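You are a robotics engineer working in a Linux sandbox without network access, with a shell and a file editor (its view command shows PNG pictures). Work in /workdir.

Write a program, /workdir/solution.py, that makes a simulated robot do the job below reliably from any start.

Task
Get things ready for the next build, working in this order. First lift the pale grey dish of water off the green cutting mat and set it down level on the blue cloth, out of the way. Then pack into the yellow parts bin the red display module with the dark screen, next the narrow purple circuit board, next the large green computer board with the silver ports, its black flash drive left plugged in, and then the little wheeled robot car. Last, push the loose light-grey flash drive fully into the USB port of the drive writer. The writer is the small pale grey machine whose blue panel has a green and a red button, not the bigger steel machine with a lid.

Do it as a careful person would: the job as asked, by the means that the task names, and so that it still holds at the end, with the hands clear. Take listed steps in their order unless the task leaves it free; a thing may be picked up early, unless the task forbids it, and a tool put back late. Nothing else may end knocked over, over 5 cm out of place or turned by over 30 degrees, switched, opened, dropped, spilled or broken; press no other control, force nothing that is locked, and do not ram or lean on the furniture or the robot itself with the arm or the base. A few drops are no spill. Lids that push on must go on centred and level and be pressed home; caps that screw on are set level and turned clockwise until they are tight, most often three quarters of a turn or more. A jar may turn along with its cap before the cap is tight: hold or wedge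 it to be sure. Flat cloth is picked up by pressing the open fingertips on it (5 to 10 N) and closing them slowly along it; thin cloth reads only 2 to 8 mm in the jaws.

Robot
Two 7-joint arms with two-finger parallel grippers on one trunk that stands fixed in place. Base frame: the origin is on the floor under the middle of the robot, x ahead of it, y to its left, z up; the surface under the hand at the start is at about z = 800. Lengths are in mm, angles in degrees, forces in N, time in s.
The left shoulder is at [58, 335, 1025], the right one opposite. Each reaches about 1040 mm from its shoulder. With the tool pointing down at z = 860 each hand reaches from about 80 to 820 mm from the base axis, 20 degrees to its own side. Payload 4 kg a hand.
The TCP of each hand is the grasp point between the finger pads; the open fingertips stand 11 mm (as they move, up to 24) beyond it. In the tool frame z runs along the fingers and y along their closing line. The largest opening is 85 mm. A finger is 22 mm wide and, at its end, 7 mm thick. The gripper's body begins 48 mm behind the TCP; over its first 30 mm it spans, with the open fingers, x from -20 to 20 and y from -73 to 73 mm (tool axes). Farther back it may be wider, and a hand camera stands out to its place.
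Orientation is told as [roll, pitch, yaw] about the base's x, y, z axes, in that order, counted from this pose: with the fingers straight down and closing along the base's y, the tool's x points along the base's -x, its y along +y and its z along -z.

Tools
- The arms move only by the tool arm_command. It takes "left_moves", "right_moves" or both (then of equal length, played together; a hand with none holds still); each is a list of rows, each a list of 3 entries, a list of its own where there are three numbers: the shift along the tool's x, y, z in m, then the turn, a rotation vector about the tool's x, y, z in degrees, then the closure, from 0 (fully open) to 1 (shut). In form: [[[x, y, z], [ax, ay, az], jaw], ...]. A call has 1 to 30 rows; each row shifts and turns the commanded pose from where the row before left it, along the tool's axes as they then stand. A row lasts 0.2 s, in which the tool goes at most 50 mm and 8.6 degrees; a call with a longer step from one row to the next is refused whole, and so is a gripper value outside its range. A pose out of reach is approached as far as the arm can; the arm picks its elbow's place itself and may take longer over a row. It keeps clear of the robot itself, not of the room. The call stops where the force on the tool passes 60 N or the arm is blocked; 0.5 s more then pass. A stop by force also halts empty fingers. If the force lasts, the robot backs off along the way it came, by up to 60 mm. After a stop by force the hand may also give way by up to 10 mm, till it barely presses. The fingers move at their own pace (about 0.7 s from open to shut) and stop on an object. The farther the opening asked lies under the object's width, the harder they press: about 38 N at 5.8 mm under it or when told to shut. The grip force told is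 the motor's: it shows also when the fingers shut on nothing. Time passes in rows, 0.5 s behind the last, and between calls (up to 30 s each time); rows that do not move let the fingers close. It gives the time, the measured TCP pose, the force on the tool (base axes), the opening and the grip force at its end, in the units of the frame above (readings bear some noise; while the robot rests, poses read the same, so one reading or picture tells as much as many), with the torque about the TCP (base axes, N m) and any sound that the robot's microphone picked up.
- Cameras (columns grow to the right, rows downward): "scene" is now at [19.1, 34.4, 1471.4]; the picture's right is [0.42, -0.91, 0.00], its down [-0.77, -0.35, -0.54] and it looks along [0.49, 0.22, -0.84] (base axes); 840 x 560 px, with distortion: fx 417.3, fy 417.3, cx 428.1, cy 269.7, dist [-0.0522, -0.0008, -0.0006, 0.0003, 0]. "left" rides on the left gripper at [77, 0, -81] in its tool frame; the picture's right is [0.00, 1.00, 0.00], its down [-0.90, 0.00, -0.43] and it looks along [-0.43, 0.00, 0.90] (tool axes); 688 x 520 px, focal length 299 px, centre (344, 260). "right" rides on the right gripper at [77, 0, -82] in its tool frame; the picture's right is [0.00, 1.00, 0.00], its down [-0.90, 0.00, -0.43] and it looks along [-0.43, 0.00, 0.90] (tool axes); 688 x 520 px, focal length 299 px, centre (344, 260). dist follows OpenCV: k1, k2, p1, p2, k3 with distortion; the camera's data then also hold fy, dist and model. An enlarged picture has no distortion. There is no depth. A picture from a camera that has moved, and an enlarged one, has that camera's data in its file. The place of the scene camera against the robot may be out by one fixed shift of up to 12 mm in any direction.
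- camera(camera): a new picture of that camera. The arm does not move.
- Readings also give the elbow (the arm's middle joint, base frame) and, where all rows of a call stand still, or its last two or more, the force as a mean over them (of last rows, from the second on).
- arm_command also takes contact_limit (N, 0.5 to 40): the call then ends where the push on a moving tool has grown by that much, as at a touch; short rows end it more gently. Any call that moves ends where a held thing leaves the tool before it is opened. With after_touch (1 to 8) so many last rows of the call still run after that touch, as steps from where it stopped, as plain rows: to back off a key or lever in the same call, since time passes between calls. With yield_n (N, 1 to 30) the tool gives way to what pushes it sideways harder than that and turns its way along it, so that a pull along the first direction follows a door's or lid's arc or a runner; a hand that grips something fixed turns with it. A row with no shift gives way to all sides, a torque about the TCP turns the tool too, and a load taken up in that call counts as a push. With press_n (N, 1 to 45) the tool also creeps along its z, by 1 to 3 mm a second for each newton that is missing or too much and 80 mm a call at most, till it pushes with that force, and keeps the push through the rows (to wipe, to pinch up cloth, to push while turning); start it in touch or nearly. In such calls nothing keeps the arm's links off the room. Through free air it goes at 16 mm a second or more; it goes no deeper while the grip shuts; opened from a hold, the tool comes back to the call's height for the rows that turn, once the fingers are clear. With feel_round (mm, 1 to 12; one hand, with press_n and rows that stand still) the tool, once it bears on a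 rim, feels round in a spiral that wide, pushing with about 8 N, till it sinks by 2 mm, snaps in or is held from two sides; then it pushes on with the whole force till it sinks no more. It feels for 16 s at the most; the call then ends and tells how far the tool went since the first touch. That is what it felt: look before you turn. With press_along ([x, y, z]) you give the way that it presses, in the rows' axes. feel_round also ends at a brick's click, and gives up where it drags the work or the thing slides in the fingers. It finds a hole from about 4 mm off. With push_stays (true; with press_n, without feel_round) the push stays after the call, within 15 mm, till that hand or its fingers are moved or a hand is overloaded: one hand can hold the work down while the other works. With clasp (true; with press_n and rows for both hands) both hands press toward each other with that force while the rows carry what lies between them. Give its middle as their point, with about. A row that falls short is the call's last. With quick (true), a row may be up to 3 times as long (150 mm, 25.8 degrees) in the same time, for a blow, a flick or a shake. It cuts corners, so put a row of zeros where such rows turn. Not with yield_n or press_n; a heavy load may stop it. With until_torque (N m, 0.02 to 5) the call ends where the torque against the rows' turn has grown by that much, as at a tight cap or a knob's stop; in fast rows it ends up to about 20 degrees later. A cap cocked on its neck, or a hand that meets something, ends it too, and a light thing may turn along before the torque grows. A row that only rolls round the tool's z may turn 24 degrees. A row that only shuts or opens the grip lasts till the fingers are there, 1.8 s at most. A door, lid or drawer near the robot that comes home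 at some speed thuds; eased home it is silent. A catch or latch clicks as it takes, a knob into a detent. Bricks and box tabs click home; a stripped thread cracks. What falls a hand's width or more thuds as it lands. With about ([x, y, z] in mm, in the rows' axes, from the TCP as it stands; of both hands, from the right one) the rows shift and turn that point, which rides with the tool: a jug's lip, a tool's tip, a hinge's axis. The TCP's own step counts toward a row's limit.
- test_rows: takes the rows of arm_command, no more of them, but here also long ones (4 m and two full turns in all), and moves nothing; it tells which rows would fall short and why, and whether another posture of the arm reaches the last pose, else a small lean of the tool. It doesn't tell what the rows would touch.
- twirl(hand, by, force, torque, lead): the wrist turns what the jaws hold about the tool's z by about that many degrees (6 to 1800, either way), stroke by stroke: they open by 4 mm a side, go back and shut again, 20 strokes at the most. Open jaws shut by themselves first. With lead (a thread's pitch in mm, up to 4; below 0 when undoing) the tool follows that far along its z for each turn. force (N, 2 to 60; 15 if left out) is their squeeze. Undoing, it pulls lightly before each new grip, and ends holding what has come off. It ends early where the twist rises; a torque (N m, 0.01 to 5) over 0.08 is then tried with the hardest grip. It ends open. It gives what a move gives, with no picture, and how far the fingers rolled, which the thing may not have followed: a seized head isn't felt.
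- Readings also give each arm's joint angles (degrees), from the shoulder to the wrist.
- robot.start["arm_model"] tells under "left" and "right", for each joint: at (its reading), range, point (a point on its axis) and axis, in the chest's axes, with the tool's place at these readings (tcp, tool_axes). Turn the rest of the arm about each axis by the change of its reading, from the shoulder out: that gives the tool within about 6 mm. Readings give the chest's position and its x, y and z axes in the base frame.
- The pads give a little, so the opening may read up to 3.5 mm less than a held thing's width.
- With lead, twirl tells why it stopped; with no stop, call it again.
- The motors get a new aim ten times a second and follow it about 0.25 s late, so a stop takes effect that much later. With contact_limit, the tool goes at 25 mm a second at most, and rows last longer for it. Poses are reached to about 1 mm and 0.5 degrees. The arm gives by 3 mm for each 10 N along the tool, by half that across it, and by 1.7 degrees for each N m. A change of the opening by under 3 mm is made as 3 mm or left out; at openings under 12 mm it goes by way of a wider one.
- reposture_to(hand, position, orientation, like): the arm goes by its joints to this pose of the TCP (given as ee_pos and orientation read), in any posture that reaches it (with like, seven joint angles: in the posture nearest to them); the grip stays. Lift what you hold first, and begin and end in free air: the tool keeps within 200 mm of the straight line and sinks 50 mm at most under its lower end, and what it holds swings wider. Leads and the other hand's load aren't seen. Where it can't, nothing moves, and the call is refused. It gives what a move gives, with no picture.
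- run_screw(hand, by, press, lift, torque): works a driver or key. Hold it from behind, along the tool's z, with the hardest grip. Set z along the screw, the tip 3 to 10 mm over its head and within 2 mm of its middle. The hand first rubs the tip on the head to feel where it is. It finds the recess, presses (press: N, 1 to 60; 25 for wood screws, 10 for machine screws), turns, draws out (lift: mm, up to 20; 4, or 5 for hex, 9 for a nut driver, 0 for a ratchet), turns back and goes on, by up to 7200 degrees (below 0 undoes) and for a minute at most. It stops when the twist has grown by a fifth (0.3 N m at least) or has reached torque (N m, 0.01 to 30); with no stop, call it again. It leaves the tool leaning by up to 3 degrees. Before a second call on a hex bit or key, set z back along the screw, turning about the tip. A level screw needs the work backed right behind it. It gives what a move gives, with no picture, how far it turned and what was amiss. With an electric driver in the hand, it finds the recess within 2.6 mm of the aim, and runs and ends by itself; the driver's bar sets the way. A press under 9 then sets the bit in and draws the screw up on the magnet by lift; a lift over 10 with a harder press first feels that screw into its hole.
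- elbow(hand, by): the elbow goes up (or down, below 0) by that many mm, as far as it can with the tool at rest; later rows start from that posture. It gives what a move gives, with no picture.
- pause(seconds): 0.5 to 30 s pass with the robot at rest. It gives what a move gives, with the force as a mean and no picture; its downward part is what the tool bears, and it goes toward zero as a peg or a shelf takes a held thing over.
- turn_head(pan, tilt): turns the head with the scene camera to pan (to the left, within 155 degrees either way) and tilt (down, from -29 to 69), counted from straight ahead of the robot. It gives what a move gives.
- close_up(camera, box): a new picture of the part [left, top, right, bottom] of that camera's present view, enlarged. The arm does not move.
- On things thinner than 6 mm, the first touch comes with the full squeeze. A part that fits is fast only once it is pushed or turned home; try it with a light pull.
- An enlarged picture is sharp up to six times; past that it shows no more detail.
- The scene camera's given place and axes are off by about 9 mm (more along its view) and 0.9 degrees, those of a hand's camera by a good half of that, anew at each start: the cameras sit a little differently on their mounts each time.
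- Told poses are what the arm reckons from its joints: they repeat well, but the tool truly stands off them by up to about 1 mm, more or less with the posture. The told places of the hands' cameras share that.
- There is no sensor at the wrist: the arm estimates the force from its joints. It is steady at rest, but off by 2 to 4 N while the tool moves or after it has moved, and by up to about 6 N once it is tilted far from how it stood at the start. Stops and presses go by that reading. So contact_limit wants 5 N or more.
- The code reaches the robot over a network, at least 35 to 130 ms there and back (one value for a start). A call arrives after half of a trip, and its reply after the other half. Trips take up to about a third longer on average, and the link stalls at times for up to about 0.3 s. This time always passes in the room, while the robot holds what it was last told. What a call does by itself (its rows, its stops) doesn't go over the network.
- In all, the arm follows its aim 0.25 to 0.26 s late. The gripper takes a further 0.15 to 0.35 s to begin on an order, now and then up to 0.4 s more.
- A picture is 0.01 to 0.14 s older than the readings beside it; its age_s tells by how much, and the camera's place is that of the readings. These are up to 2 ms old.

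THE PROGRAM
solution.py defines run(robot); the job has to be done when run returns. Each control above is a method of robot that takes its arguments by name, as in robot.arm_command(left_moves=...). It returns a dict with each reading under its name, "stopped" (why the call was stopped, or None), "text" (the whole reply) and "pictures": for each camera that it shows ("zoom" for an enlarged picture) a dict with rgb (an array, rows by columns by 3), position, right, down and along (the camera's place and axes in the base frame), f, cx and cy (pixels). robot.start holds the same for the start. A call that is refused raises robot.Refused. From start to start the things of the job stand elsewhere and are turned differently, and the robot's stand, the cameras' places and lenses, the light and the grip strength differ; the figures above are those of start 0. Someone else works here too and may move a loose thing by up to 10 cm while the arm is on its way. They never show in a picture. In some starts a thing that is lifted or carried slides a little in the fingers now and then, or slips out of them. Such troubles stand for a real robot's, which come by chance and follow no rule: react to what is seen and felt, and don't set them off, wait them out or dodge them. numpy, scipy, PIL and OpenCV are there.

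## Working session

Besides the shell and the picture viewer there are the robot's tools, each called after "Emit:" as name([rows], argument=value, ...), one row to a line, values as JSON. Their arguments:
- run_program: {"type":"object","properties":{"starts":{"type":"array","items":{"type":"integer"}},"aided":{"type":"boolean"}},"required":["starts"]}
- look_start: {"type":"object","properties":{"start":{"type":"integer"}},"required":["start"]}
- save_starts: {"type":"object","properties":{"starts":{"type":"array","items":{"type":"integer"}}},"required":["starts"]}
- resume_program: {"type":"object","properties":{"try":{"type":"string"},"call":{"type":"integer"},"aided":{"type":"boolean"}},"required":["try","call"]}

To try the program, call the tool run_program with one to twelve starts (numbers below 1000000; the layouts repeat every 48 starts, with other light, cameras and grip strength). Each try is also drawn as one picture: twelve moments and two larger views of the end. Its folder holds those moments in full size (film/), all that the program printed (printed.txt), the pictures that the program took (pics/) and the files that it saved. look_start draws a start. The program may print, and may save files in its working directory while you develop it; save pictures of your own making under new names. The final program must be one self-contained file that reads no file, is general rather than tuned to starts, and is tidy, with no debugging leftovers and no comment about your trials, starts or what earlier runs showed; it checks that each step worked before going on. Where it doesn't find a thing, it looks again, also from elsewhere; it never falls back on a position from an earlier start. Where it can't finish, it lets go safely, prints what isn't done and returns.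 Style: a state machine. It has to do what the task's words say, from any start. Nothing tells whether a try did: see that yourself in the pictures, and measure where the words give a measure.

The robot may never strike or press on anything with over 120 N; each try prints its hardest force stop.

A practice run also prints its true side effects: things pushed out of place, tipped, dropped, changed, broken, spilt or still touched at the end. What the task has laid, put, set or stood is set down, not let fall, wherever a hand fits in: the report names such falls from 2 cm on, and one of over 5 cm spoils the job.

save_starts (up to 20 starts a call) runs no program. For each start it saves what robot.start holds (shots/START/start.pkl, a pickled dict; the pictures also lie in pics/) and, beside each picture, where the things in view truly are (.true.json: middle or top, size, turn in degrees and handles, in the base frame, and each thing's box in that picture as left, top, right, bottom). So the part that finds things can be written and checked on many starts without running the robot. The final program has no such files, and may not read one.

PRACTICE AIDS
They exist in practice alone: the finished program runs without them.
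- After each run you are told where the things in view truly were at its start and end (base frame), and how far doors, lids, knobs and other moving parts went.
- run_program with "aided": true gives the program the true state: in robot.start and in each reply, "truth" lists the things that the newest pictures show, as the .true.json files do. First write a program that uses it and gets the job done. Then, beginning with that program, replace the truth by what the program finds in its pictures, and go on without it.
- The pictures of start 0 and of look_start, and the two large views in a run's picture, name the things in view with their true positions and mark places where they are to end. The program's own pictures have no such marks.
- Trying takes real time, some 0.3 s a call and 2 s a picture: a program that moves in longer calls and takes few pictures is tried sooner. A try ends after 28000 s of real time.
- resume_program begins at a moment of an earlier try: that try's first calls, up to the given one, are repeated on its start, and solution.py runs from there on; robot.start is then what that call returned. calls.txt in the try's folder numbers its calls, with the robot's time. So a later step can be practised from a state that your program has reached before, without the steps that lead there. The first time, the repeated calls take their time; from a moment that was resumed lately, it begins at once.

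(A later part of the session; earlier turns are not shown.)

```bash
cd /workdir; cat src/h_job.py
```

```text
# ---------------------------------------------------------------- finding things on the bench

class Scout:
    """Keeps the things' poses up to date, with the head camera and, where that fails, the hands' cameras."""

    # Roll, pitch and height above the bench at which a fallen thing is tried.
    LIES = [(0, 0, 3), (0, 0, 22), (25, 0, 2), (-25, 0, 2), (0, 20, 2), (0, -20, 2), (0, 0, 42),
            (55, 0, 2), (-55, 0, 2), (0, 45, 2), (0, -45, 2)]

    def __init__(self, link, things, hands):
        self.things, self.hands = things, hands
        self.head = Camera(link, "scene")
        self.decoys = []
        self.covers = {}
        self.bench_before = self.floor_before = self.floor = None

    def overview(self, points):
        view = self.head.close_up(points)
        for hand in self.hands:
            view.screens += hand.arm.bulk() + (hand.held.blocks(hand.load_pose) if hand.held else [])
        return view

    def from_above(self, points, judge):
        """Let a free hand look down on these points; tells what `judge` makes of that view."""
        for hand in sorted(self.hands, key=lambda hand: -hand.arm.sign * points[:, 1].mean()):
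            view = not hand.held and hand.look_from_above(points, 330)
            if view:
                verdict = judge(hand, view)
                hand.pilot.park()
                return verdict
        return False

    def search(self, thing, look, centre, half=150):
        """Search a patch of the bench, then look closely at the best matches."""
        view = look(patch(centre, half + 0.7 * thing.shape.radius))
        view.screens += self.decoys
        frame, fits = upright(centre[0], centre[1], BENCH + (4 if thing.grips else 0), 0), []
        for shape, rest in thing.looks:
            found = shape.find(view, frame, half, rest=rest, play=SLIDING)
            if found.rating > 0.5:
                closer = look(thing.surroundings(found.pose, 25))
                found = shape.find(closer, levelled(found.pose @ inverse(rest)), 20, rest=rest, play=SLIDING)
            fits.append(found)
        return thing.accept(most_likely(fits))

    def search_by_hand(self, thing, centre):
        return self.from_above(patch(centre, 150), lambda hand, _: self.search(thing, hand.look, centre))

    def discover(self, thing, view, centre, half):
        """Search a hand's view for a thing that may lie any way up, on top of something, or aslant."""
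        fits = []
        for roll, pitch, height in self.LIES:
            for shape, rest in thing.looks:
                lie = pose(axes=turn((roll, pitch, 0))) @ rest
                frame = upright(centre[0], centre[1], BENCH + height - apply(lie, thing.points)[:, 2].min(), 0)
                fits.append(shape.find(view, frame, half, rest=lie, play=LYING))
            if most_likely(fits).rating > 1.35:
                break
        return thing.accept(most_likely(fits), 1.1)

    def inspect(self, thing, centre, half):
        return self.from_above(patch(centre, half + thing.shape.radius), lambda _, view: self.discover(thing, view, centre, half))

    def locate(self, thing, hint=None):
        """Look round the hint or the last known place, then farther and farther from it."""
        hint = (thing.pose[:3, 3] if hint is None else hint)[:2]
        grid = sorted(itertools.product((330, 590, 850), (-390, -130, 130, 390)), key=lambda c: np.linalg.norm(c - hint))
        for centres in ([hint], grid[:4], grid[4:]):
            if any(self.search(thing, self.overview, centre) for centre in centres):
                return True
            if any(self.search_by_hand(thing, centre) for centre in centres[:4]):
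                return True
        return False

    def require(self, thing, hint=None):
        if not self.locate(thing, hint):
            raise Trouble(f"the {thing.name} is not to be seen", weight=4)

    def trace(self, thing):
        """Look for a lost thing where the bench has changed, and round its last known place."""
        hint = thing.pose[:2, 3]
        changes = sorted(self.changes(), key=lambda change: np.linalg.norm(change[0] - hint))[:5]
        log('   changes', [(c.round().tolist(), round(h)) for c, h in changes], 'hint', hint.round()) #dev
        return (any(self.search(thing, self.overview, *change) for change in changes)
                or self.search(thing, self.overview, hint)
                or any(self.inspect(thing, *change) for change in changes))

    def peer_behind(self, thing):
        """Look for a lost thing where the bin and the writer hide the bench from the head camera."""
        hint, eye, spots = thing.pose[:3, 3], self.head.whole.told[:3, 3], []
        for screen in (self.things.bin, self.things.writer):
            (_, x), (_, y), _ = screen.solids[0]
            ring = apply(screen.pose, Face((-x - 40, x + 40), (-y - 40, y + 40), 5, None).border(100)[0])
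            spots += list(ring[np.any([block.crossed(eye, ring) for block in screen.blocks(screen.pose)], axis=0)])
        spots.sort(key=lambda spot: np.linalg.norm(spot - hint))
        return any(self.inspect(thing, spot, 60) for spot in spots if np.linalg.norm((spot - hint)[:2]) < 250)

    def refit(self, thing, view, half=25, turns=12, play=STANDING, least=1.0):
        """Find the thing again near its known pose; tells whether it is there."""
        return thing.accept(thing.shape.find(view, thing.stance, half, turns, thing.rest, play), least)

    def pinpoint(self, thing, view):
        """Find the thing in a hand's view; it may lie on something, and so be nearer to the head than it seemed."""
        stance = thing.stance
        sight = self.head.whole.told[:3, 3] - stance[:3, 3]
        fits = []
        for height in (0, 12, 25, 40, 55):
            frame = shifted(stance, height * sight / sight[2])
            fits += [thing.shape.find(view, frame, 25, 12, rest, LYING if thing.lifted else STANDING) for rest in thing.rests[:2]]
            if most_likely(fits).rating > 1.2:
                break
        return thing.accept(most_likely(fits)) or thing.lifted and self.discover(thing, view, stance[:3, 3], 25)

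    # ------------------------------------------------------------ noticing changes

    def colours_round(self, frame, half=340, pitch=4.0):
        """The head camera's view and colours of a grid on the bench, and which of its cells show."""
        ticks = np.arange(-half, half + 1, pitch)
        grid = apply(frame, np.stack(np.meshgrid(ticks, ticks, 0, indexing="ij"), axis=-1))[:, :, 0]
        view = self.overview(grid.reshape(-1, 3))
        colours = sample(cv2.GaussianBlur(view.rgb, (0, 0), 0.3 * pitch), view.project(grid)).astype(float)
        return view, colours, view.shows(grid.reshape(-1, 3)).reshape(len(ticks), -1)

    def remember(self):
        """Note how the bench and the bin's floor look before an errand."""
        frame = upright(*apply(self.things.mat.pose, (-20, -60, 6)), 0)
        self.bench_before, self.floor_before = (frame, *self.colours_round(frame, 430, 2.5)[1:]), self.floor

    def changes(self):
        """Middles and half sizes of the patches of the bench that look other than remembered."""
        frame, before, shown_before = self.bench_before
        _, after, shown = self.colours_round(frame, 430, 2.5)
        changed = changed_cells(before, after) * (shown & shown_before)
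        _pk.dump((before.astype(np.uint8), after.astype(np.uint8), shown & shown_before, frame), open('ch%03d.pkl' % _N[0], 'wb')) #dev
        count, labels = cv2.connectedComponents(cv2.dilate(changed, np.ones((11, 11), np.uint8)))
        for cells in (np.argwhere(changed * (labels == k)) * 2.5 - 430 for k in range(1, count)):
            if len(cells) > 15:
                yield frame[:2, 3] + (cells.min(axis=0) + cells.max(axis=0)) / 2, np.clip(np.ptp(cells, axis=0).max() / 2, 30, 150)

    def gauge_bin(self, hand, view):
        """Measure the bin from above, either end first, and note how its floor looks."""
        box = self.things.bin
        if box.accept(most_likely(BIN.find(view, box.stance @ upright(0, 0, 0, yaw), 25, 12, play=(99, 99, 1, 0.1, 0.1, 99))
                                  for yaw in (0, 180))):
            self.floor = view.flatten(shifted(box.pose, 12 * UP), (66, 108), 0.4)[0]

    def bin_has_gained(self):
        """Whether something new lies in the bin since the errand began."""
        if self.floor is None or self.floor_before is None:
            return False
        log('   bin gain', changed_cells(self.floor_before, self.floor).sum()) #dev
        return changed_cells(self.floor_before, self.floor).sum() > 90

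    def mark_goal(self, goal):
        """Find a goal, and note where its colour is seen so that a later move of it shows."""
        self.require(goal)
        self.floor = None
        if goal is self.things.bin:
            self.from_above(goal.surroundings(goal.pose, 30), self.gauge_bin)
        goal.pose = levelled(goal.pose)
        if goal is not self.things.writer:
            view, colours, shown = self.colours_round(goal.pose)
            colour = np.median(sample(view.rgb, view.project(apply(goal.pose, goal.shape.spots)))[:, 0], axis=0)
            covered = ~shown | (colour_gaps(colours, colour)[0] < 0.22)
            self.covers[goal.name] = goal.pose, colour, cv2.dilate(covered.astype(np.uint8), np.ones((3, 3), np.uint8)) > 0

    def check_goal(self, goal):
        """The cloth's or the bin's colour must not be seen where it was not before."""
        frame, colour, covered = self.covers[goal.name]
        _, colours, shown = self.colours_round(frame)
        tint, light = colour_gaps(colours, colour)
        fresh = shown & ~covered & (tint < 0.13) & (np.abs(light) < 0.8)
        log('   fresh', fresh.sum(), cv2.erode(fresh.astype(np.uint8), np.ones((2, 2), np.uint8)).sum(), 'shown', shown.sum(), 'covered', covered.sum()) #dev
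        if cv2.erode(fresh.astype(np.uint8), np.ones((2, 2), np.uint8)).sum() > 15:
            raise Trouble(f"the {goal.name} is no longer where it was")

    def free_places(self, thing):
        """Bare places on the bench in front of the mat, with room for the thing and the fingers."""
        radius = thing.shape.radius + 25
        others = [other for other in vars(self.things).values() if other not in (thing, self.things.mat)]
        view = self.overview(patch(apply(self.things.mat.pose, (-200, 0, 0)), 280))
        for x, y in itertools.product((-170 - radius, -120, -280), (0, 70, -70, 140, -140)):
            frame = upright(*apply(self.things.mat.pose, (x, y, 0))[:2], BENCH, 0)
            flat = tones(cv2.medianBlur(view.flatten(frame, radius, 0.4)[0], 5))
            bare = np.percentile(np.linalg.norm(flat - np.median(flat, axis=(0, 1)), axis=2), 99) < 16
            if bare and all(gap(other.blocks(other.pose), frame[:3, 3] + 10 * UP) > radius for other in others):
                yield frame


# ---------------------------------------------------------------- choosing hand, grip and place

NOWHERE = -100.0


class Planner:
    """Rates grips and places by the room they leave and the reach they spare."""

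    def __init__(self, things, room, hands, errands):
        self.things, self.room, self.hands, self.errands = things, room, hands, errands
        self.berths = {}

    def other(self, hand):
        return self.hands[hand is self.hands[0]]

    def neighbours(self, thing, place):
        return [other for other in self.errands if other is not thing
                and distance(other.pose, place) < thing.shape.radius + other.shape.radius + 20]

    @property
    def walls(self):
        return bin_walls(self.things.bin.pose) + self.things.writer.blocks(self.things.writer.pose)

    def finger_room(self, thing, place, hold):
        blocks = hand_blocks(hold.opening, place @ hold.pose)
        room = min((gap(blocks[:8], other.tops) for other in self.neighbours(thing, place)), default=np.inf)
        return min(room, gap(self.walls, outline(blocks, 15)))

    @staticmethod
    def ground_room(thing, place, hold):
        """How far the fingertips stay above the thing's lowest point."""
        return outline(hand_blocks(hold.width, place @ hold.pose)[:2], 40)[:, 2].min() - apply(place, thing.points)[:, 2].min()

    def ease(self, hand, place, hold, height):
        """Up to 2, how easily the arm stands at a pose and above it; None where it cannot."""
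        target = place @ hold.pose
        comfort = hand.arm.chain.slack(target) / 50
        if comfort > 0.15:
            comfort = min(comfort, hand.pilot.comfort(shifted(target, height * UP), 4, hold.release, alone=True))
        return 2 - 6 * (1 - comfort) ** 2 if comfort > 0.15 else None

    def stowings(self, thing, hold):
        """Poses of the thing in the bin's frame, each with the room that it and the hand have there."""
        key = (thing.name, hold.pose.tobytes())
        if key not in self.berths:
            walls = bin_walls(np.eye(4))
            points = np.vstack([thing.points, outline(hand_blocks(hold.opening, hold.pose), 10)])
            self.berths[key] = []
            for (along, roll), yaw in itertools.product(thing.berths, (0, 180)):
                place = pose((0, along, 0), turn((roll, 0, 0)) @ turn((0, 0, yaw)))
                place[2, 3] = FLOOR - apply(place, points)[:, 2].min()
                shifts = np.arange(-36, 37, 2.0)
                rooms = np.min([wall.gaps(apply(place, points) + shifts[:, None, None] * [1, 0, 0]) for wall in walls], axis=0)
                best = np.argmax(np.minimum(rooms, 15).min(axis=1) + 0.1 * np.minimum(rooms, 15).mean(axis=1))
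                self.berths[key].append((shifted(place, (shifts[best], 0, 0)), rooms[best].min()))
        return self.berths[key]

    def seats(self, port, hold):
        """The drive fully in the port, either way round."""
        for yaw in (90, -90) if hold.firm else ():
            place = port @ upright(0, 0, 0, yaw) @ pose((0, 0, 11), turn((0, 90, 0))) @ inverse(DRIVE_AXIS)
            yield Spot(place, gap(self.room.obstacles(), outline(hand_blocks(hold.release, place @ hold.pose), 10)), 30)

    def spots(self, thing, hold):
        goal = thing.goal
        if goal is self.things.cloth:
            return [Spot(upright(goal.pose[0, 3] + ahead, goal.pose[1, 3], BENCH + 3.5, heading(thing.pose) + yaw),
                         5 - abs(yaw) / 150 - ahead / 25, Hand.HOVER) for ahead in (0, 15) for yaw in range(-135, 181, 45)]
        if goal is self.things.bin:
            return [Spot(goal.pose @ place, room, RIM + 14) for place, room in self.stowings(thing, hold)]
        return self.seats(goal.pose @ PORT_ON_WRITER, hold)

    def best_spot(self, hand, hold, spots, joints=None):
        """The best of these spots for a hand with this grip that comes from these joints, after its merit; or None."""
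        options = []
        for spot in spots:
            if spot.room > 1 and (ease := self.ease(hand, spot.pose, hold, spot.height)) is not None:
< truncated lines 269-482 >
...hand.retreat(Hand.HOVER * UP)
        raise Trouble(f"the {thing.name} had to be drawn into the open")

    def approach(self):
        """Hover over the thing and measure it from there, until the hand stands right above the grip."""
        thing, hand, planner = self.thing, self.hand, self.planner
        hand.pilot.go(shifted(thing.settled @ self.hold.pose, Hand.HOVER * UP))
        view = hand.look(thing.surroundings(thing.pose, 30))
        if not self.scout.pinpoint(thing, view):
            if any(distance(thing.pose, mirage) < 15 for mirage in self.mirages):
                self.scout.decoys += thing.blocks(thing.pose)
            self.mirages.append(thing.pose)
            raise Trouble(f"the {thing.name} is no longer where it was")
        place, planned = thing.settled, self.hold.pose
        if not points_down(place @ planned):
            return self.plan
        for other in planner.neighbours(thing, place):
            self.scout.refit(other, view, 10, 6)
        kin = [hold for hold in thing.grips if angle(hold.pose, planned) < 1 and distance(hold.pose, planned) < 7]
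        self.hold = max(kin, key=lambda hold: min(planner.finger_room(thing, place, hold), 4) - 0.05 * distance(hold.pose, planned))
        hover = shifted(place @ self.hold.pose, Hand.HOVER * UP)
        return self.grasp if distance(hover, hand.arm.pose) < 6 and angle(hover, hand.arm.pose) < 4 else self.approach

    def grasp(self):
        """Go down and shut the fingers; for a thin thing, the fingertips first feel for what it lies on."""
        thing, hand = self.thing, self.hand
        target = thing.settled @ self.hold.pose
        hand.arm.line(shifted(target, 40 * UP), step=10)
        if self.planner.ground_room(thing, thing.settled, self.hold) < 1.2:
            short = hand.creep(shifted(target, -8 * UP), slow=16) - 10
            hand.retreat(UP)
        else:
            short = hand.creep(target)
        if short > 3.5 or not hand.close_on(self.hold):
            self.fumbles.append(target)
            raise Trouble(f"the fingers did not get round the {thing.name}")
        hand.take_hold(thing, self.hold)
        lift = (Hand.LOW if hand.pilot.spillable else Hand.HOVER) * UP
        hand.refuge = shifted(hand.arm.pose, lift)
        hand.retreat(lift, step=8)
        self.snapped, self.troubles_at_grasp = False, self.troubles
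        return self.dispatch

    def check_hold(self):
        """A hand's own camera cannot tell how the small drive sits; that is left to the other hand's."""
        if self.thing is self.things.drive:
            self.hand.feel_hold()
        else:
            self.hand.check_hold()

    def dispatch(self):
        """With the thing in hand: on to its goal, to the other hand, or to a place where it can be taken anew."""
        thing, hand, planner = self.thing, self.hand, self.planner
        if self.troubles >= self.troubles_at_grasp + 3:
            return self.relay
        self.check_hold()
        if planner.best_spot(hand, hand.grip, planner.spots(thing, hand.grip)):
            return self.aim if thing is self.things.drive else self.deliver
        if thing is self.things.drive and (onward := planner.onward_grip(hand, hand.grip)):
            self.hold = onward[1]
            return self.hand_over
        return self.relay

    def set_down(self, choose, check=lambda: None, pile=8):
        """Carry the thing over the best spot that `choose` names, measure again, lower it to a touch and let go."""
        thing, hand = self.thing, self.hand
        arm, gently = hand.arm, hand.pilot.spillable
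        for attempt in range(5):
            found = self.planner.best_spot(hand, hand.grip, choose(), arm.joints)
            if found is None:
                raise Trouble(f"the {thing.name} cannot be set down as it is held")
            spot = found[1]
            target = spot.pose @ hand.grip.pose
            above = shifted(target, (Hand.LOW if gently else spot.height) * UP)
            if attempt and distance(above, arm.pose) < 6 and angle(above, arm.pose) < 2:
                break
            hand.pilot.go(above, *((12, 2) if gently else (30, 6)))
            self.check_hold()
            check()
        beyond = 0 if gently else 8
        arm.line(shifted(above, -10 * UP), step=10)
        short = hand.creep(shifted(target, -beyond * UP), slow=pile + 12) - beyond
        hand.feel_hold()
        if short > pile + 6:
            raise Trouble(f"the {thing.name} met something on its way down")
        hand.let_go()
        hand.retreat((spot.height - max(short, 0)) * UP)

    def deliver(self):
        thing, hand = self.thing, self.hand
        goal = thing.goal

        def check():
            self.scout.check_goal(goal)
            if goal is self.things.bin:
                view = hand.look_past_load(goal.surroundings(goal.pose))
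                goal.pose = levelled(goal.shape.fit([view], goal.pose, (5, 0.5, 0.1, 0.1, 0.1, 0.5), goal.pose).pose)

        pile = (26 if thing is self.things.car else 8) + 16 * self.fallen_in
        self.set_down(lambda: self.planner.spots(thing, hand.grip), check, pile)
        return self.verify

    def relay(self):
        """Lay the thing on a bare part of the bench, turned so that it can be taken on from there."""
        thing, hand, planner = self.thing, self.hand, self.planner
        for frame in self.scout.free_places(thing):
            for rest, yaw in itertools.product(thing.rests, (0, 45, -45, 90, -90, 135, -135, 180)):
                place = frame @ upright(0, 0, 0, heading(thing.pose) + yaw) @ rest
                lowest = outline(hand_blocks(hand.grip.width, place @ hand.grip.pose), 20)[:, 2].min()
                spots = [Spot(shifted(place, max(BENCH - lowest, 1.5) * UP), np.inf, Hand.HOVER)]
                if (lowest > BENCH - 10 and planner.best_spot(hand, hand.grip, spots)
                        and any(merit > NOWHERE / 2 for merit, _, _ in planner.picks(thing, place))):
                    self.set_down(lambda: spots)
                    thing.pose = place
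                    return self.plan
        raise Trouble(f"there is no place to lay down the {thing.name}")

    def arrived(self, thing):
        x, y, z = np.abs(apply(inverse(thing.goal.pose), thing.pose[:3, 3]))
        if thing.goal is self.things.bin:
            return x < 70 and y < 113 and z < 80
        return thing.goal is self.things.cloth and max(x, y) < 45 and slant(thing.pose) < 5

    def verify(self):
        thing, hand = self.thing, self.hand
        hand.arm.set_width(85)
        thing.pose = levelled(thing.pose)
        view = hand.look(thing.surroundings(thing.pose, 30))
        if not (self.scout.refit(thing, view, play=LYING, least=0.6) and self.arrived(thing)):
            raise Trouble(f"the {thing.name} is not made out where it was set down")
        return self.advance

    def advance(self):
        self.errands.pop(0)
        self.begin_errand()
        return self.prepare if self.errands else self.finish

    # ------------------------------------------------------------ the flash drive

    def hand_over(self):
        drive, giver, taken, planner = self.thing, self.hand, self.hold, self.planner
        taker = planner.other(giver)
        taker.pilot.park()
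        taker.arm.set_width(taken.opening)
        meeting = planner.meeting(giver, giver.grip, taken)
        giver.pilot.go(meeting @ giver.grip.pose, 30, 6)
        view = taker.look_at_load(giver)
        giver.feel_hold()
        if view and giver.check_hold_in(view):
            if planner.room_between(giver.grip, taken) < 0 or angle(giver.load_pose, meeting) > 15:
                taker.pilot.park()
                return self.dispatch
        target = giver.load_pose @ taken.pose
        taker.pilot.go(nudged(target, (0, 0, -70, 0, 0, 0)))
        taker.arm.line(nudged(target, (0, 0, -25, 0, 0, 0)), step=10)
        if taker.creep(target) > 3.5 or not taker.close_on(taken):
            taker.retreat(-85 * target[:3, 2])
            raise Trouble("the other hand got no hold of the flash drive")
        taker.take_hold(drive, taken)
        taker.refuge = pose(meeting[:3, 3], tool_axes(180))
        self.hand = taker
        giver.let_go()
        giver.retreat(-85 * giver.arm.pose[:3, 2])
        giver.pilot.park()
        return self.dispatch

    @property
    def port(self):
        return self.things.writer.pose @ PORT_ON_WRITER

    def seat(self):
        """The tool's pose with the held drive fully in the port."""
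        found = self.planner.best_spot(self.hand, self.hand.grip, self.planner.seats(self.port, self.hand.grip))
        if found is None:
            raise Trouble("the port cannot be reached with the drive as it is held")
        return found[1].pose @ self.hand.grip.pose

    def aim(self):
        """Bring the drive near the port and measure the port with the same hand's camera."""
        hand, writer = self.hand, self.things.writer
        port, target = self.port, self.seat()
        ahead = unit(target[:3, 2] * [1, 1, 0])
        perches = [shifted(target, up * UP - back * ahead) for back, up in ((70, 45), (75, 65), (95, 80), (120, 100))]
        hand.pilot.go(next((perch for perch in perches if hand.pilot.comfort(perch, 12)), perches[-1]), 30, 6)
        hand.feel_hold()
        if not self.scout.refit(writer, hand.look_past_load(writer.surroundings(writer.pose, 60)), 110, 30, least=0.85):
            raise Trouble("the drive writer is no longer where it was")
        if distance(port, self.port) > 12:
            return self.dispatch
        view = hand.look_past_load(apply(self.port, 2 * PORT.points))
        found = PORT.find(view, self.port, 4, turns=3, play=(99, 99, 0.7, 0.1, 0.1, 1))
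        if found.rating < 1:
            raise Trouble("the port is not made out")
        writer.pose = found.pose @ inverse(PORT_ON_WRITER)
        return self.align

    def align(self):
        """Hold the drive over the port, where the other hand's camera sees both in one picture."""
        hand, port = self.hand, self.port
        hand.pilot.go(shifted(self.seat(), 30 * UP), 12, 2)
        expected = hand.load_pose
        view = self.planner.other(hand).look_at_load(hand, apply(port, PORT.points))
        hand.feel_hold()
        if view:
            found = PORT.find(view, port, 5, turns=3, play=(99, 99, 0.1, 0.1, 0.1, 0.5))
            if found.rating > 0.8:
                view.pose = shifted(view.pose, port[:3, 3] - found.pose[:3, 3])
            if not (hand.check_hold_in(view) and found.rating > 0.8) and self.troubles < self.troubles_at_grasp + 2:
                raise Trouble("the drive and the port are not both made out")
        return self.insert if distance(expected, hand.load_pose) < 3 and angle(expected, hand.load_pose) < 4 else self.align

    def insert(self):
        """Lower the plug into the slot, feeling for it if need be, and press ever harder until it snaps home."""
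        hand, target = self.hand, self.seat()
        arm, down = hand.arm, (-self.port[:3, 2] @ target[:3, :3]).tolist()
        self.link.sounds.clear()

        def snapped():
            return any("snap" in sound for sound in self.link.sounds)

        def entered():
            return -6 < arm.pose[2, 3] - target[2, 3] < 8.5

        arm.line(shifted(target, 18 * UP), step=5)
        hand.creep(shifted(target, 4 * UP), slow=14)
        if not entered():
            arm.follow([], rest=4, press_n=12, press_along=down, feel_round=5)
        for force in (16, 22, 28, 34):
            if entered() and hand.loaded and not snapped():
                arm.follow([], rest=8, press_n=force, press_along=down)
        if not snapped():
            hand.retreat(30 * UP)
            raise Trouble("the flash drive did not snap into the port")
        self.snapped = True
        hand.let_go()
        self.planner.other(hand).pilot.park()
        hand.retreat(35 * UP - 25 * target[:3, 2])
        hand.retreat(-50 * target[:3, 2])
        return self.confirm

    def confirm(self):
        """The drive must be seen standing where it snapped in."""
        drive, hand, writer = self.thing, self.hand, self.things.writer
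        hand.arm.set_width(85)
        view = hand.look(drive.surroundings(drive.pose, 15))
        view.screens += writer.blocks(writer.pose)
        frame = square_to(drive.pose[:3, 3], view.pose[:3, 3] - drive.pose[:3, 3])
        if not drive.accept(drive.shape.find(view, frame, 8, 8, inverse(frame) @ drive.pose, (4, 4, 4, 3, 3, 3), drive.pose), 0.6):
            raise Trouble("the flash drive is not made out in the port")
        return self.advance

    # ------------------------------------------------------------ when a step has failed, and the end

    def recover(self):
        """Back off, then find anew everything that the present errand depends on."""
        for hand in sorted(self.hands, key=lambda hand: hand.loaded):
            hand.withdraw()
        if not self.surveyed:
            return self.survey
        if not self.errands:
            return self.finish
        if not self.prepared:
            return self.prepare
        self.scout.mark_goal(self.thing.goal)
        return self.dispatch if self.hand and self.hand.held else self.seek

    def seek(self):
        thing, scout = self.thing, self.scout
        seen = scout.trace(thing)
        if self.arrived(thing) if seen else self.snapped or scout.bin_has_gained():
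            self.fallen_in += thing.goal is self.things.bin
            return self.advance
        if not seen and not scout.peer_behind(thing):
            self.forget()
            scout.require(thing)
            if self.arrived(thing):
                return self.advance
        for other in self.planner.neighbours(thing, thing.pose):
            self.scout.search(other, self.scout.overview, other.pose[:3, 3], 110)
        return self.plan

    def finish(self):
        """Take the hands away; the dish, set down long ago, must still stand on its cloth."""
        dish, cloth = self.things.dish, self.things.cloth
        for hand in self.hands:
            hand.pilot.park()
        if all(self.scout.search(thing, self.scout.overview, thing.pose[:3, 3]) for thing in (cloth, dish)):
            if distance(dish.pose, cloth.pose) > 75:
                self.errands.append(dish)
                raise Trouble("the dish of water is no longer well on the cloth")
        print("all done")

    def give_up(self):
        """Tell what is left to do, set down what is held and take the hands away."""
        for thing in self.errands:
            print(f"not done: the {thing.name} is not at the {thing.goal.name}")
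        for hand in sorted(self.hands, key=lambda hand: hand.loaded):
            hand.withdraw()
            if hand.held:
                hand.creep(shifted(hand.arm.pose, (BENCH - hand.arm.pose[2, 3]) * UP), slow=60)
                hand.let_go()
                hand.withdraw()


def run(robot):
    Job(robot).run()
```

```bash
cd /workdir; sed -n 262,490p src/h_job.py
```

```text
        return self.seats(goal.pose @ PORT_ON_WRITER, hold)

    def best_spot(self, hand, hold, spots, joints=None):
        """The best of these spots for a hand with this grip that comes from these joints, after its merit; or None."""
        options = []
        for spot in spots:
            if spot.room > 1 and (ease := self.ease(hand, spot.pose, hold, spot.height)) is not None:
                final = hand.arm.chain.posture(shifted(spot.pose @ hold.pose, spot.height * UP))
                swing = 0 if joints is None else np.linalg.norm(final - joints) / 180
                options.append((min(spot.room, 5) + ease - swing ** 3, spot))
        return max(options, key=lambda option: option[0], default=None)

    def meeting(self, giver, given, taken):
        """A pose of the drive between the arms at which both hands reach their grips, or None."""
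        taker = self.other(giver)
        fingers = np.array([given.pose[:3, 2], taken.pose[:3, 2], given.pose[:3, 0]])
        hazards = self.room.hazards(self.things.drive)
        for height, dip, y, x in itertools.product((980, 1050), (45, 20, 70, 0), (0, 60), (500, 580)):
            ahead = turn((0, dip, 0))[:, 0]
            ways = [ahead - [0, hand.arm.sign, 0] for hand in (giver, taker)] + [ahead]
            axes = Rotation.align_vectors(ways, fingers, [1, 1, 0.01])[0].as_matrix()
            place = pose((x, self.things.mat.pose[1, 3] + y, height), axes)
            if gap(hazards, place[:3, 3]) > 40 and all(hand.pilot.comfort(place @ hold.pose, 20, hold.opening, alone=True) > 0.5
                                                       for hand, hold in ((giver, given), (taker, taken))):
                return place
        return None

    @staticmethod
    def room_between(given, taken):
        """How near two hands come that hold the drive in these grips."""
        return min(gap(hand_blocks(given.width, given.pose), outline(hand_blocks(width, taken.pose), 6))
                   for width in (taken.width, taken.opening))

    def onward_grip(self, giver, given, relays=1):
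        """The grip in which the other hand best takes over the drive, after its merit; None where there is none."""
        taker, drive, options = self.other(giver), self.things.drive, []
        for taken in TAIL_GRIPS + PLUG_END_GRIPS * relays:
            if self.room_between(given, taken) > 1.5:
                if taken.firm:
                    found = self.best_spot(taker, taken, self.spots(drive, taken))
                else:
                    found = self.onward_grip(taker, taken, 0)
                if found:
                    options.append((found[0] - 1.5 - 0.05 * len(options), taken))
        options.sort(key=lambda option: -option[0])
        return next((option for option in options if self.meeting(giver, given, option[1]) is not None), None)

    def outlook(self, hand, thing, place, hold):
        """The merit of the best way to the goal with the thing taken from this place in this grip."""
        joints = hand.arm.chain.posture(shifted(place @ hold.pose, Hand.HOVER * UP))
        found = self.best_spot(hand, hold, self.spots(thing, hold), joints)
        if found is None and thing is self.things.drive:
            found = self.onward_grip(hand, hold)
        return found[0] if found else NOWHERE

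    def picks(self, thing, place):
        """The hands and grips that can lift the thing from a pose, the best first; those that lead nowhere come last."""
        options = []
        for hand, hold in itertools.product(self.hands, [hold for hold in thing.grips if points_down(place @ hold.pose)]):
            room = self.finger_room(thing, place, hold)
            if room > -1 and self.ground_room(thing, place, hold) > -3:
                if (ease := self.ease(hand, place, hold, Hand.HOVER)) is not None:
                    options.append((2 * min(room, 4) + ease + self.outlook(hand, thing, place, hold), hand, hold))
        return sorted(options, key=lambda option: -option[0])

    def pulls(self, thing):
        """Shifts along the bench after which the thing could be picked; the short ones, toward the open, first."""
        place, walls, hazards = levelled(thing.stance) @ thing.rest, self.walls, self.room.hazards(thing)
        points, middle, open_bench = apply(place, thing.points), place[:3, 3], apply(self.things.mat.pose, (-200, 0, 0))
        shifts = [length * turn((0, 0, way))[:, 0] for length in (30, 55, 80, 110) for way in range(0, 360, 30)]
        for shift in sorted(shifts, key=lambda shift: np.linalg.norm(shift) + 0.3 * np.linalg.norm(middle + shift - open_bench)):
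            if (gap(walls, points + np.linspace(0, shift, 6)[:, None]) > min(gap(walls, points), 3) - 1
                    and gap(hazards, middle + shift) > min(gap(hazards, middle), 0) - 20
                    and self.picks(thing, shifted(place, shift))):
                yield shift

    def touch(self, thing, shift):
        """A hand and its pose with the shut fingertips on top of the thing, from where it can draw it by the shift."""
        top, tops = apply(thing.settled, (thing.press_at, 0, 4)), thing.tops
        top[2] = tops[np.linalg.norm((tops - top)[:, :2], axis=1) < 12, 2].max(initial=top[2])
        body, tips = outline(hand_blocks(0), 15), outline(hand_blocks(0)[:2], 40)
        for lean, toward, roll in itertools.product((12, 25, 40), range(0, 360, 30), (180, 0, 90, 270)):
            axes = tool_axes(toward + roll, lean, toward)
            heights = tips @ axes[2]
            tool = pose(top - axes @ tips[heights < heights.min() + 0.5].mean(axis=0), axes)
            if gap(self.walls, apply(tool, body) + np.linspace(0, shift, 4)[:, None]) > 1.5:
                for hand in sorted(self.hands, key=lambda hand: -hand.arm.sign * top[1]):
                    if all(hand.pilot.comfort(shifted(tool, way + Hand.HOVER * UP), 2, 1, alone=True) > 0.3 for way in (0, shift)):
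                        return hand, tool
        return None


# ---------------------------------------------------------------- the job

class Job:
    """The state machine: each state does one step, checks it, and names the next state."""

    MOST_TROUBLES, MOST_STEPS = 10, 70

    def __init__(self, robot):
        self.link = Link(robot)
        self.things = things = make_things()
        self.room = Room(things)
        self.hands = [Hand(self.link, side, self.room) for side in ("left", "right")]
        self.errands = [things.dish, things.display, things.purple, things.green, things.car, things.drive]
        self.scout = Scout(self.link, things, self.hands)
        self.planner = Planner(things, self.room, self.hands, self.errands)
        self.hand = self.hold = None
        self.surveyed, self.fallen_in = False, 0
        self.begin_errand()

    def begin_errand(self):
        self.troubles = self.troubles_at_grasp = self.steps = 0
        self.prepared = self.snapped = False
        self.forget()

    def forget(self):
        """Give the places that were found wanting another chance."""
        self.mirages, self.fumbles, self.scout.decoys = [], [], []
        for hand in self.hands:
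            hand.pilot.dead_ends = []

    @property
    def thing(self):
        return self.errands[0]

    def run(self):
        state = self.survey
        while state:
            self.steps += 1
            if self.troubles > self.MOST_TROUBLES or self.steps > self.MOST_STEPS:
                state = self.give_up
            try:
                state = state()
            except (Trouble, ValueError, cv2.error) as trouble:
                print(f"{state.__name__}: {trouble}")
                self.troubles += getattr(trouble, "weight", 1)
                state = None if state == self.give_up else self.recover

    # ------------------------------------------------------------ getting to know the bench

    def survey(self):
        things, head = self.things, self.scout.head
        for hand in self.hands:
            hand.pilot.park()
        self.link.call("turn_head", pan=(0, 8, -8)[self.troubles % 3], tilt=55)
        view = head.picture()
        for thing, turns in ((things.mat, 90), (things.bin, 180)):
            found = thing.shape.find(view, upright(560, 0, BENCH, 0), (380, 450), turns, play=(99, 99, 15, 1, 1, 99))
            if found.rating < 0.5:
                raise Trouble(f"the {thing.name} is not to be seen")
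            thing.pose = upright(*found.pose[:2, 3], BENCH, heading(found.pose))
        return self.calibrate

    def calibrate(self):
        mat, head = self.things.mat, self.scout.head
        frame = upright(*apply(mat.pose, (-74, 0, 5)), 0)
        overview = head.close_up(patch(frame[:3, 3], 190))
        for hand in self.hands:
            hand.arm.camera.correction, head.correction = calibrate(hand.tour(frame[:3, 3]), overview, frame)
            hand.pilot.park()
        mat.pose = levelled(mat.shape.find(head.picture(), mat.pose, 40, turns=6, play=SLIDING).pose)
        return self.take_stock

    def take_stock(self):
        """Find every thing; the search for each begins in the part of the bench where such a thing is kept."""
        things = self.things
        self.scout.require(things.bin)
        for thing, hint in ((things.cloth, (-280, 280)), (things.writer, (250, -70)), (things.dish, (-50, 110)),
                            (things.car, (0, 110)), (things.display, (0, -30)), (things.purple, (0, -30)),
                            (things.green, (0, -30)), (things.drive, (50, -260))):
            self.scout.require(thing, apply(things.mat.pose, (*hint, 0)))
        self.surveyed = True
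        return self.prepare

    # ------------------------------------------------------------ moving one thing

    def prepare(self):
        """With the hands out of the way, measure the errand's goal and note how everything looks."""
        for hand in self.hands:
            hand.pilot.park()
        self.scout.mark_goal(self.thing.goal)
        self.scout.remember()
        self.prepared = True
        return self.plan

    def employ(self, hand, width):
        self.hand = hand
        self.planner.other(hand).pilot.park()
        if hand.pilot.wound_up:
            hand.pilot.unwind()
        hand.arm.set_width(width)

    def plan(self):
        """Choose hand and grip, if possible not at a place where the fingers have failed before."""
        place = self.thing.settled
        options = self.planner.picks(self.thing, place)
        if not options or len(self.fumbles) > 2:
            return self.drag
        _, hand, self.hold = min(options, key=lambda option: sum(
            distance(place @ option[2].pose, fumble) < 8 for fumble in self.fumbles))
        self.employ(hand, self.hold.opening)
        return self.approach

    def drag(self):
        """Draw a thing that the fingers cannot get round into the open, with a fingertip pressed lightly on it."""
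        thing, planner = self.thing, self.planner
        self.forget()
        if thing.press_at is None or not self.scout.inspect(thing, thing.pose[:3, 3], 30):
            raise Trouble(f"no hand can get at the {thing.name}")
        ways = ((shift, *found) for shift in planner.pulls(thing) if (found := planner.touch(thing, shift)))
        shift, hand, tool = next(ways, (None, None, None))
        if hand is None:
            raise Trouble(f"the {thing.name} cannot be drawn into the open", weight=3)
        self.employ(hand, 0)
        hand.pilot.go(shifted(tool, Hand.HOVER * UP))
        hand.arm.line(shifted(tool, 30 * UP), step=10)
        if hand.creep(shifted(tool, -10 * UP), slow=20) > 2:
            start = hand.arm.pose
            hand.arm.line(shifted(start, shift), step=4, press_n=8, press_along=(-start[2, :3]).tolist())
        hand.retreat(Hand.HOVER * UP)
        raise Trouble(f"the {thing.name} had to be drawn into the open")

    def approach(self):
        """Hover over the thing and measure it from there, until the hand stands right above the grip."""
        thing, hand, planner = self.thing, self.hand, self.planner
        hand.pilot.go(shifted(thing.settled @ self.hold.pose, Hand.HOVER * UP))
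        view = hand.look(thing.surroundings(thing.pose, 30))
        if not self.scout.pinpoint(thing, view):
```

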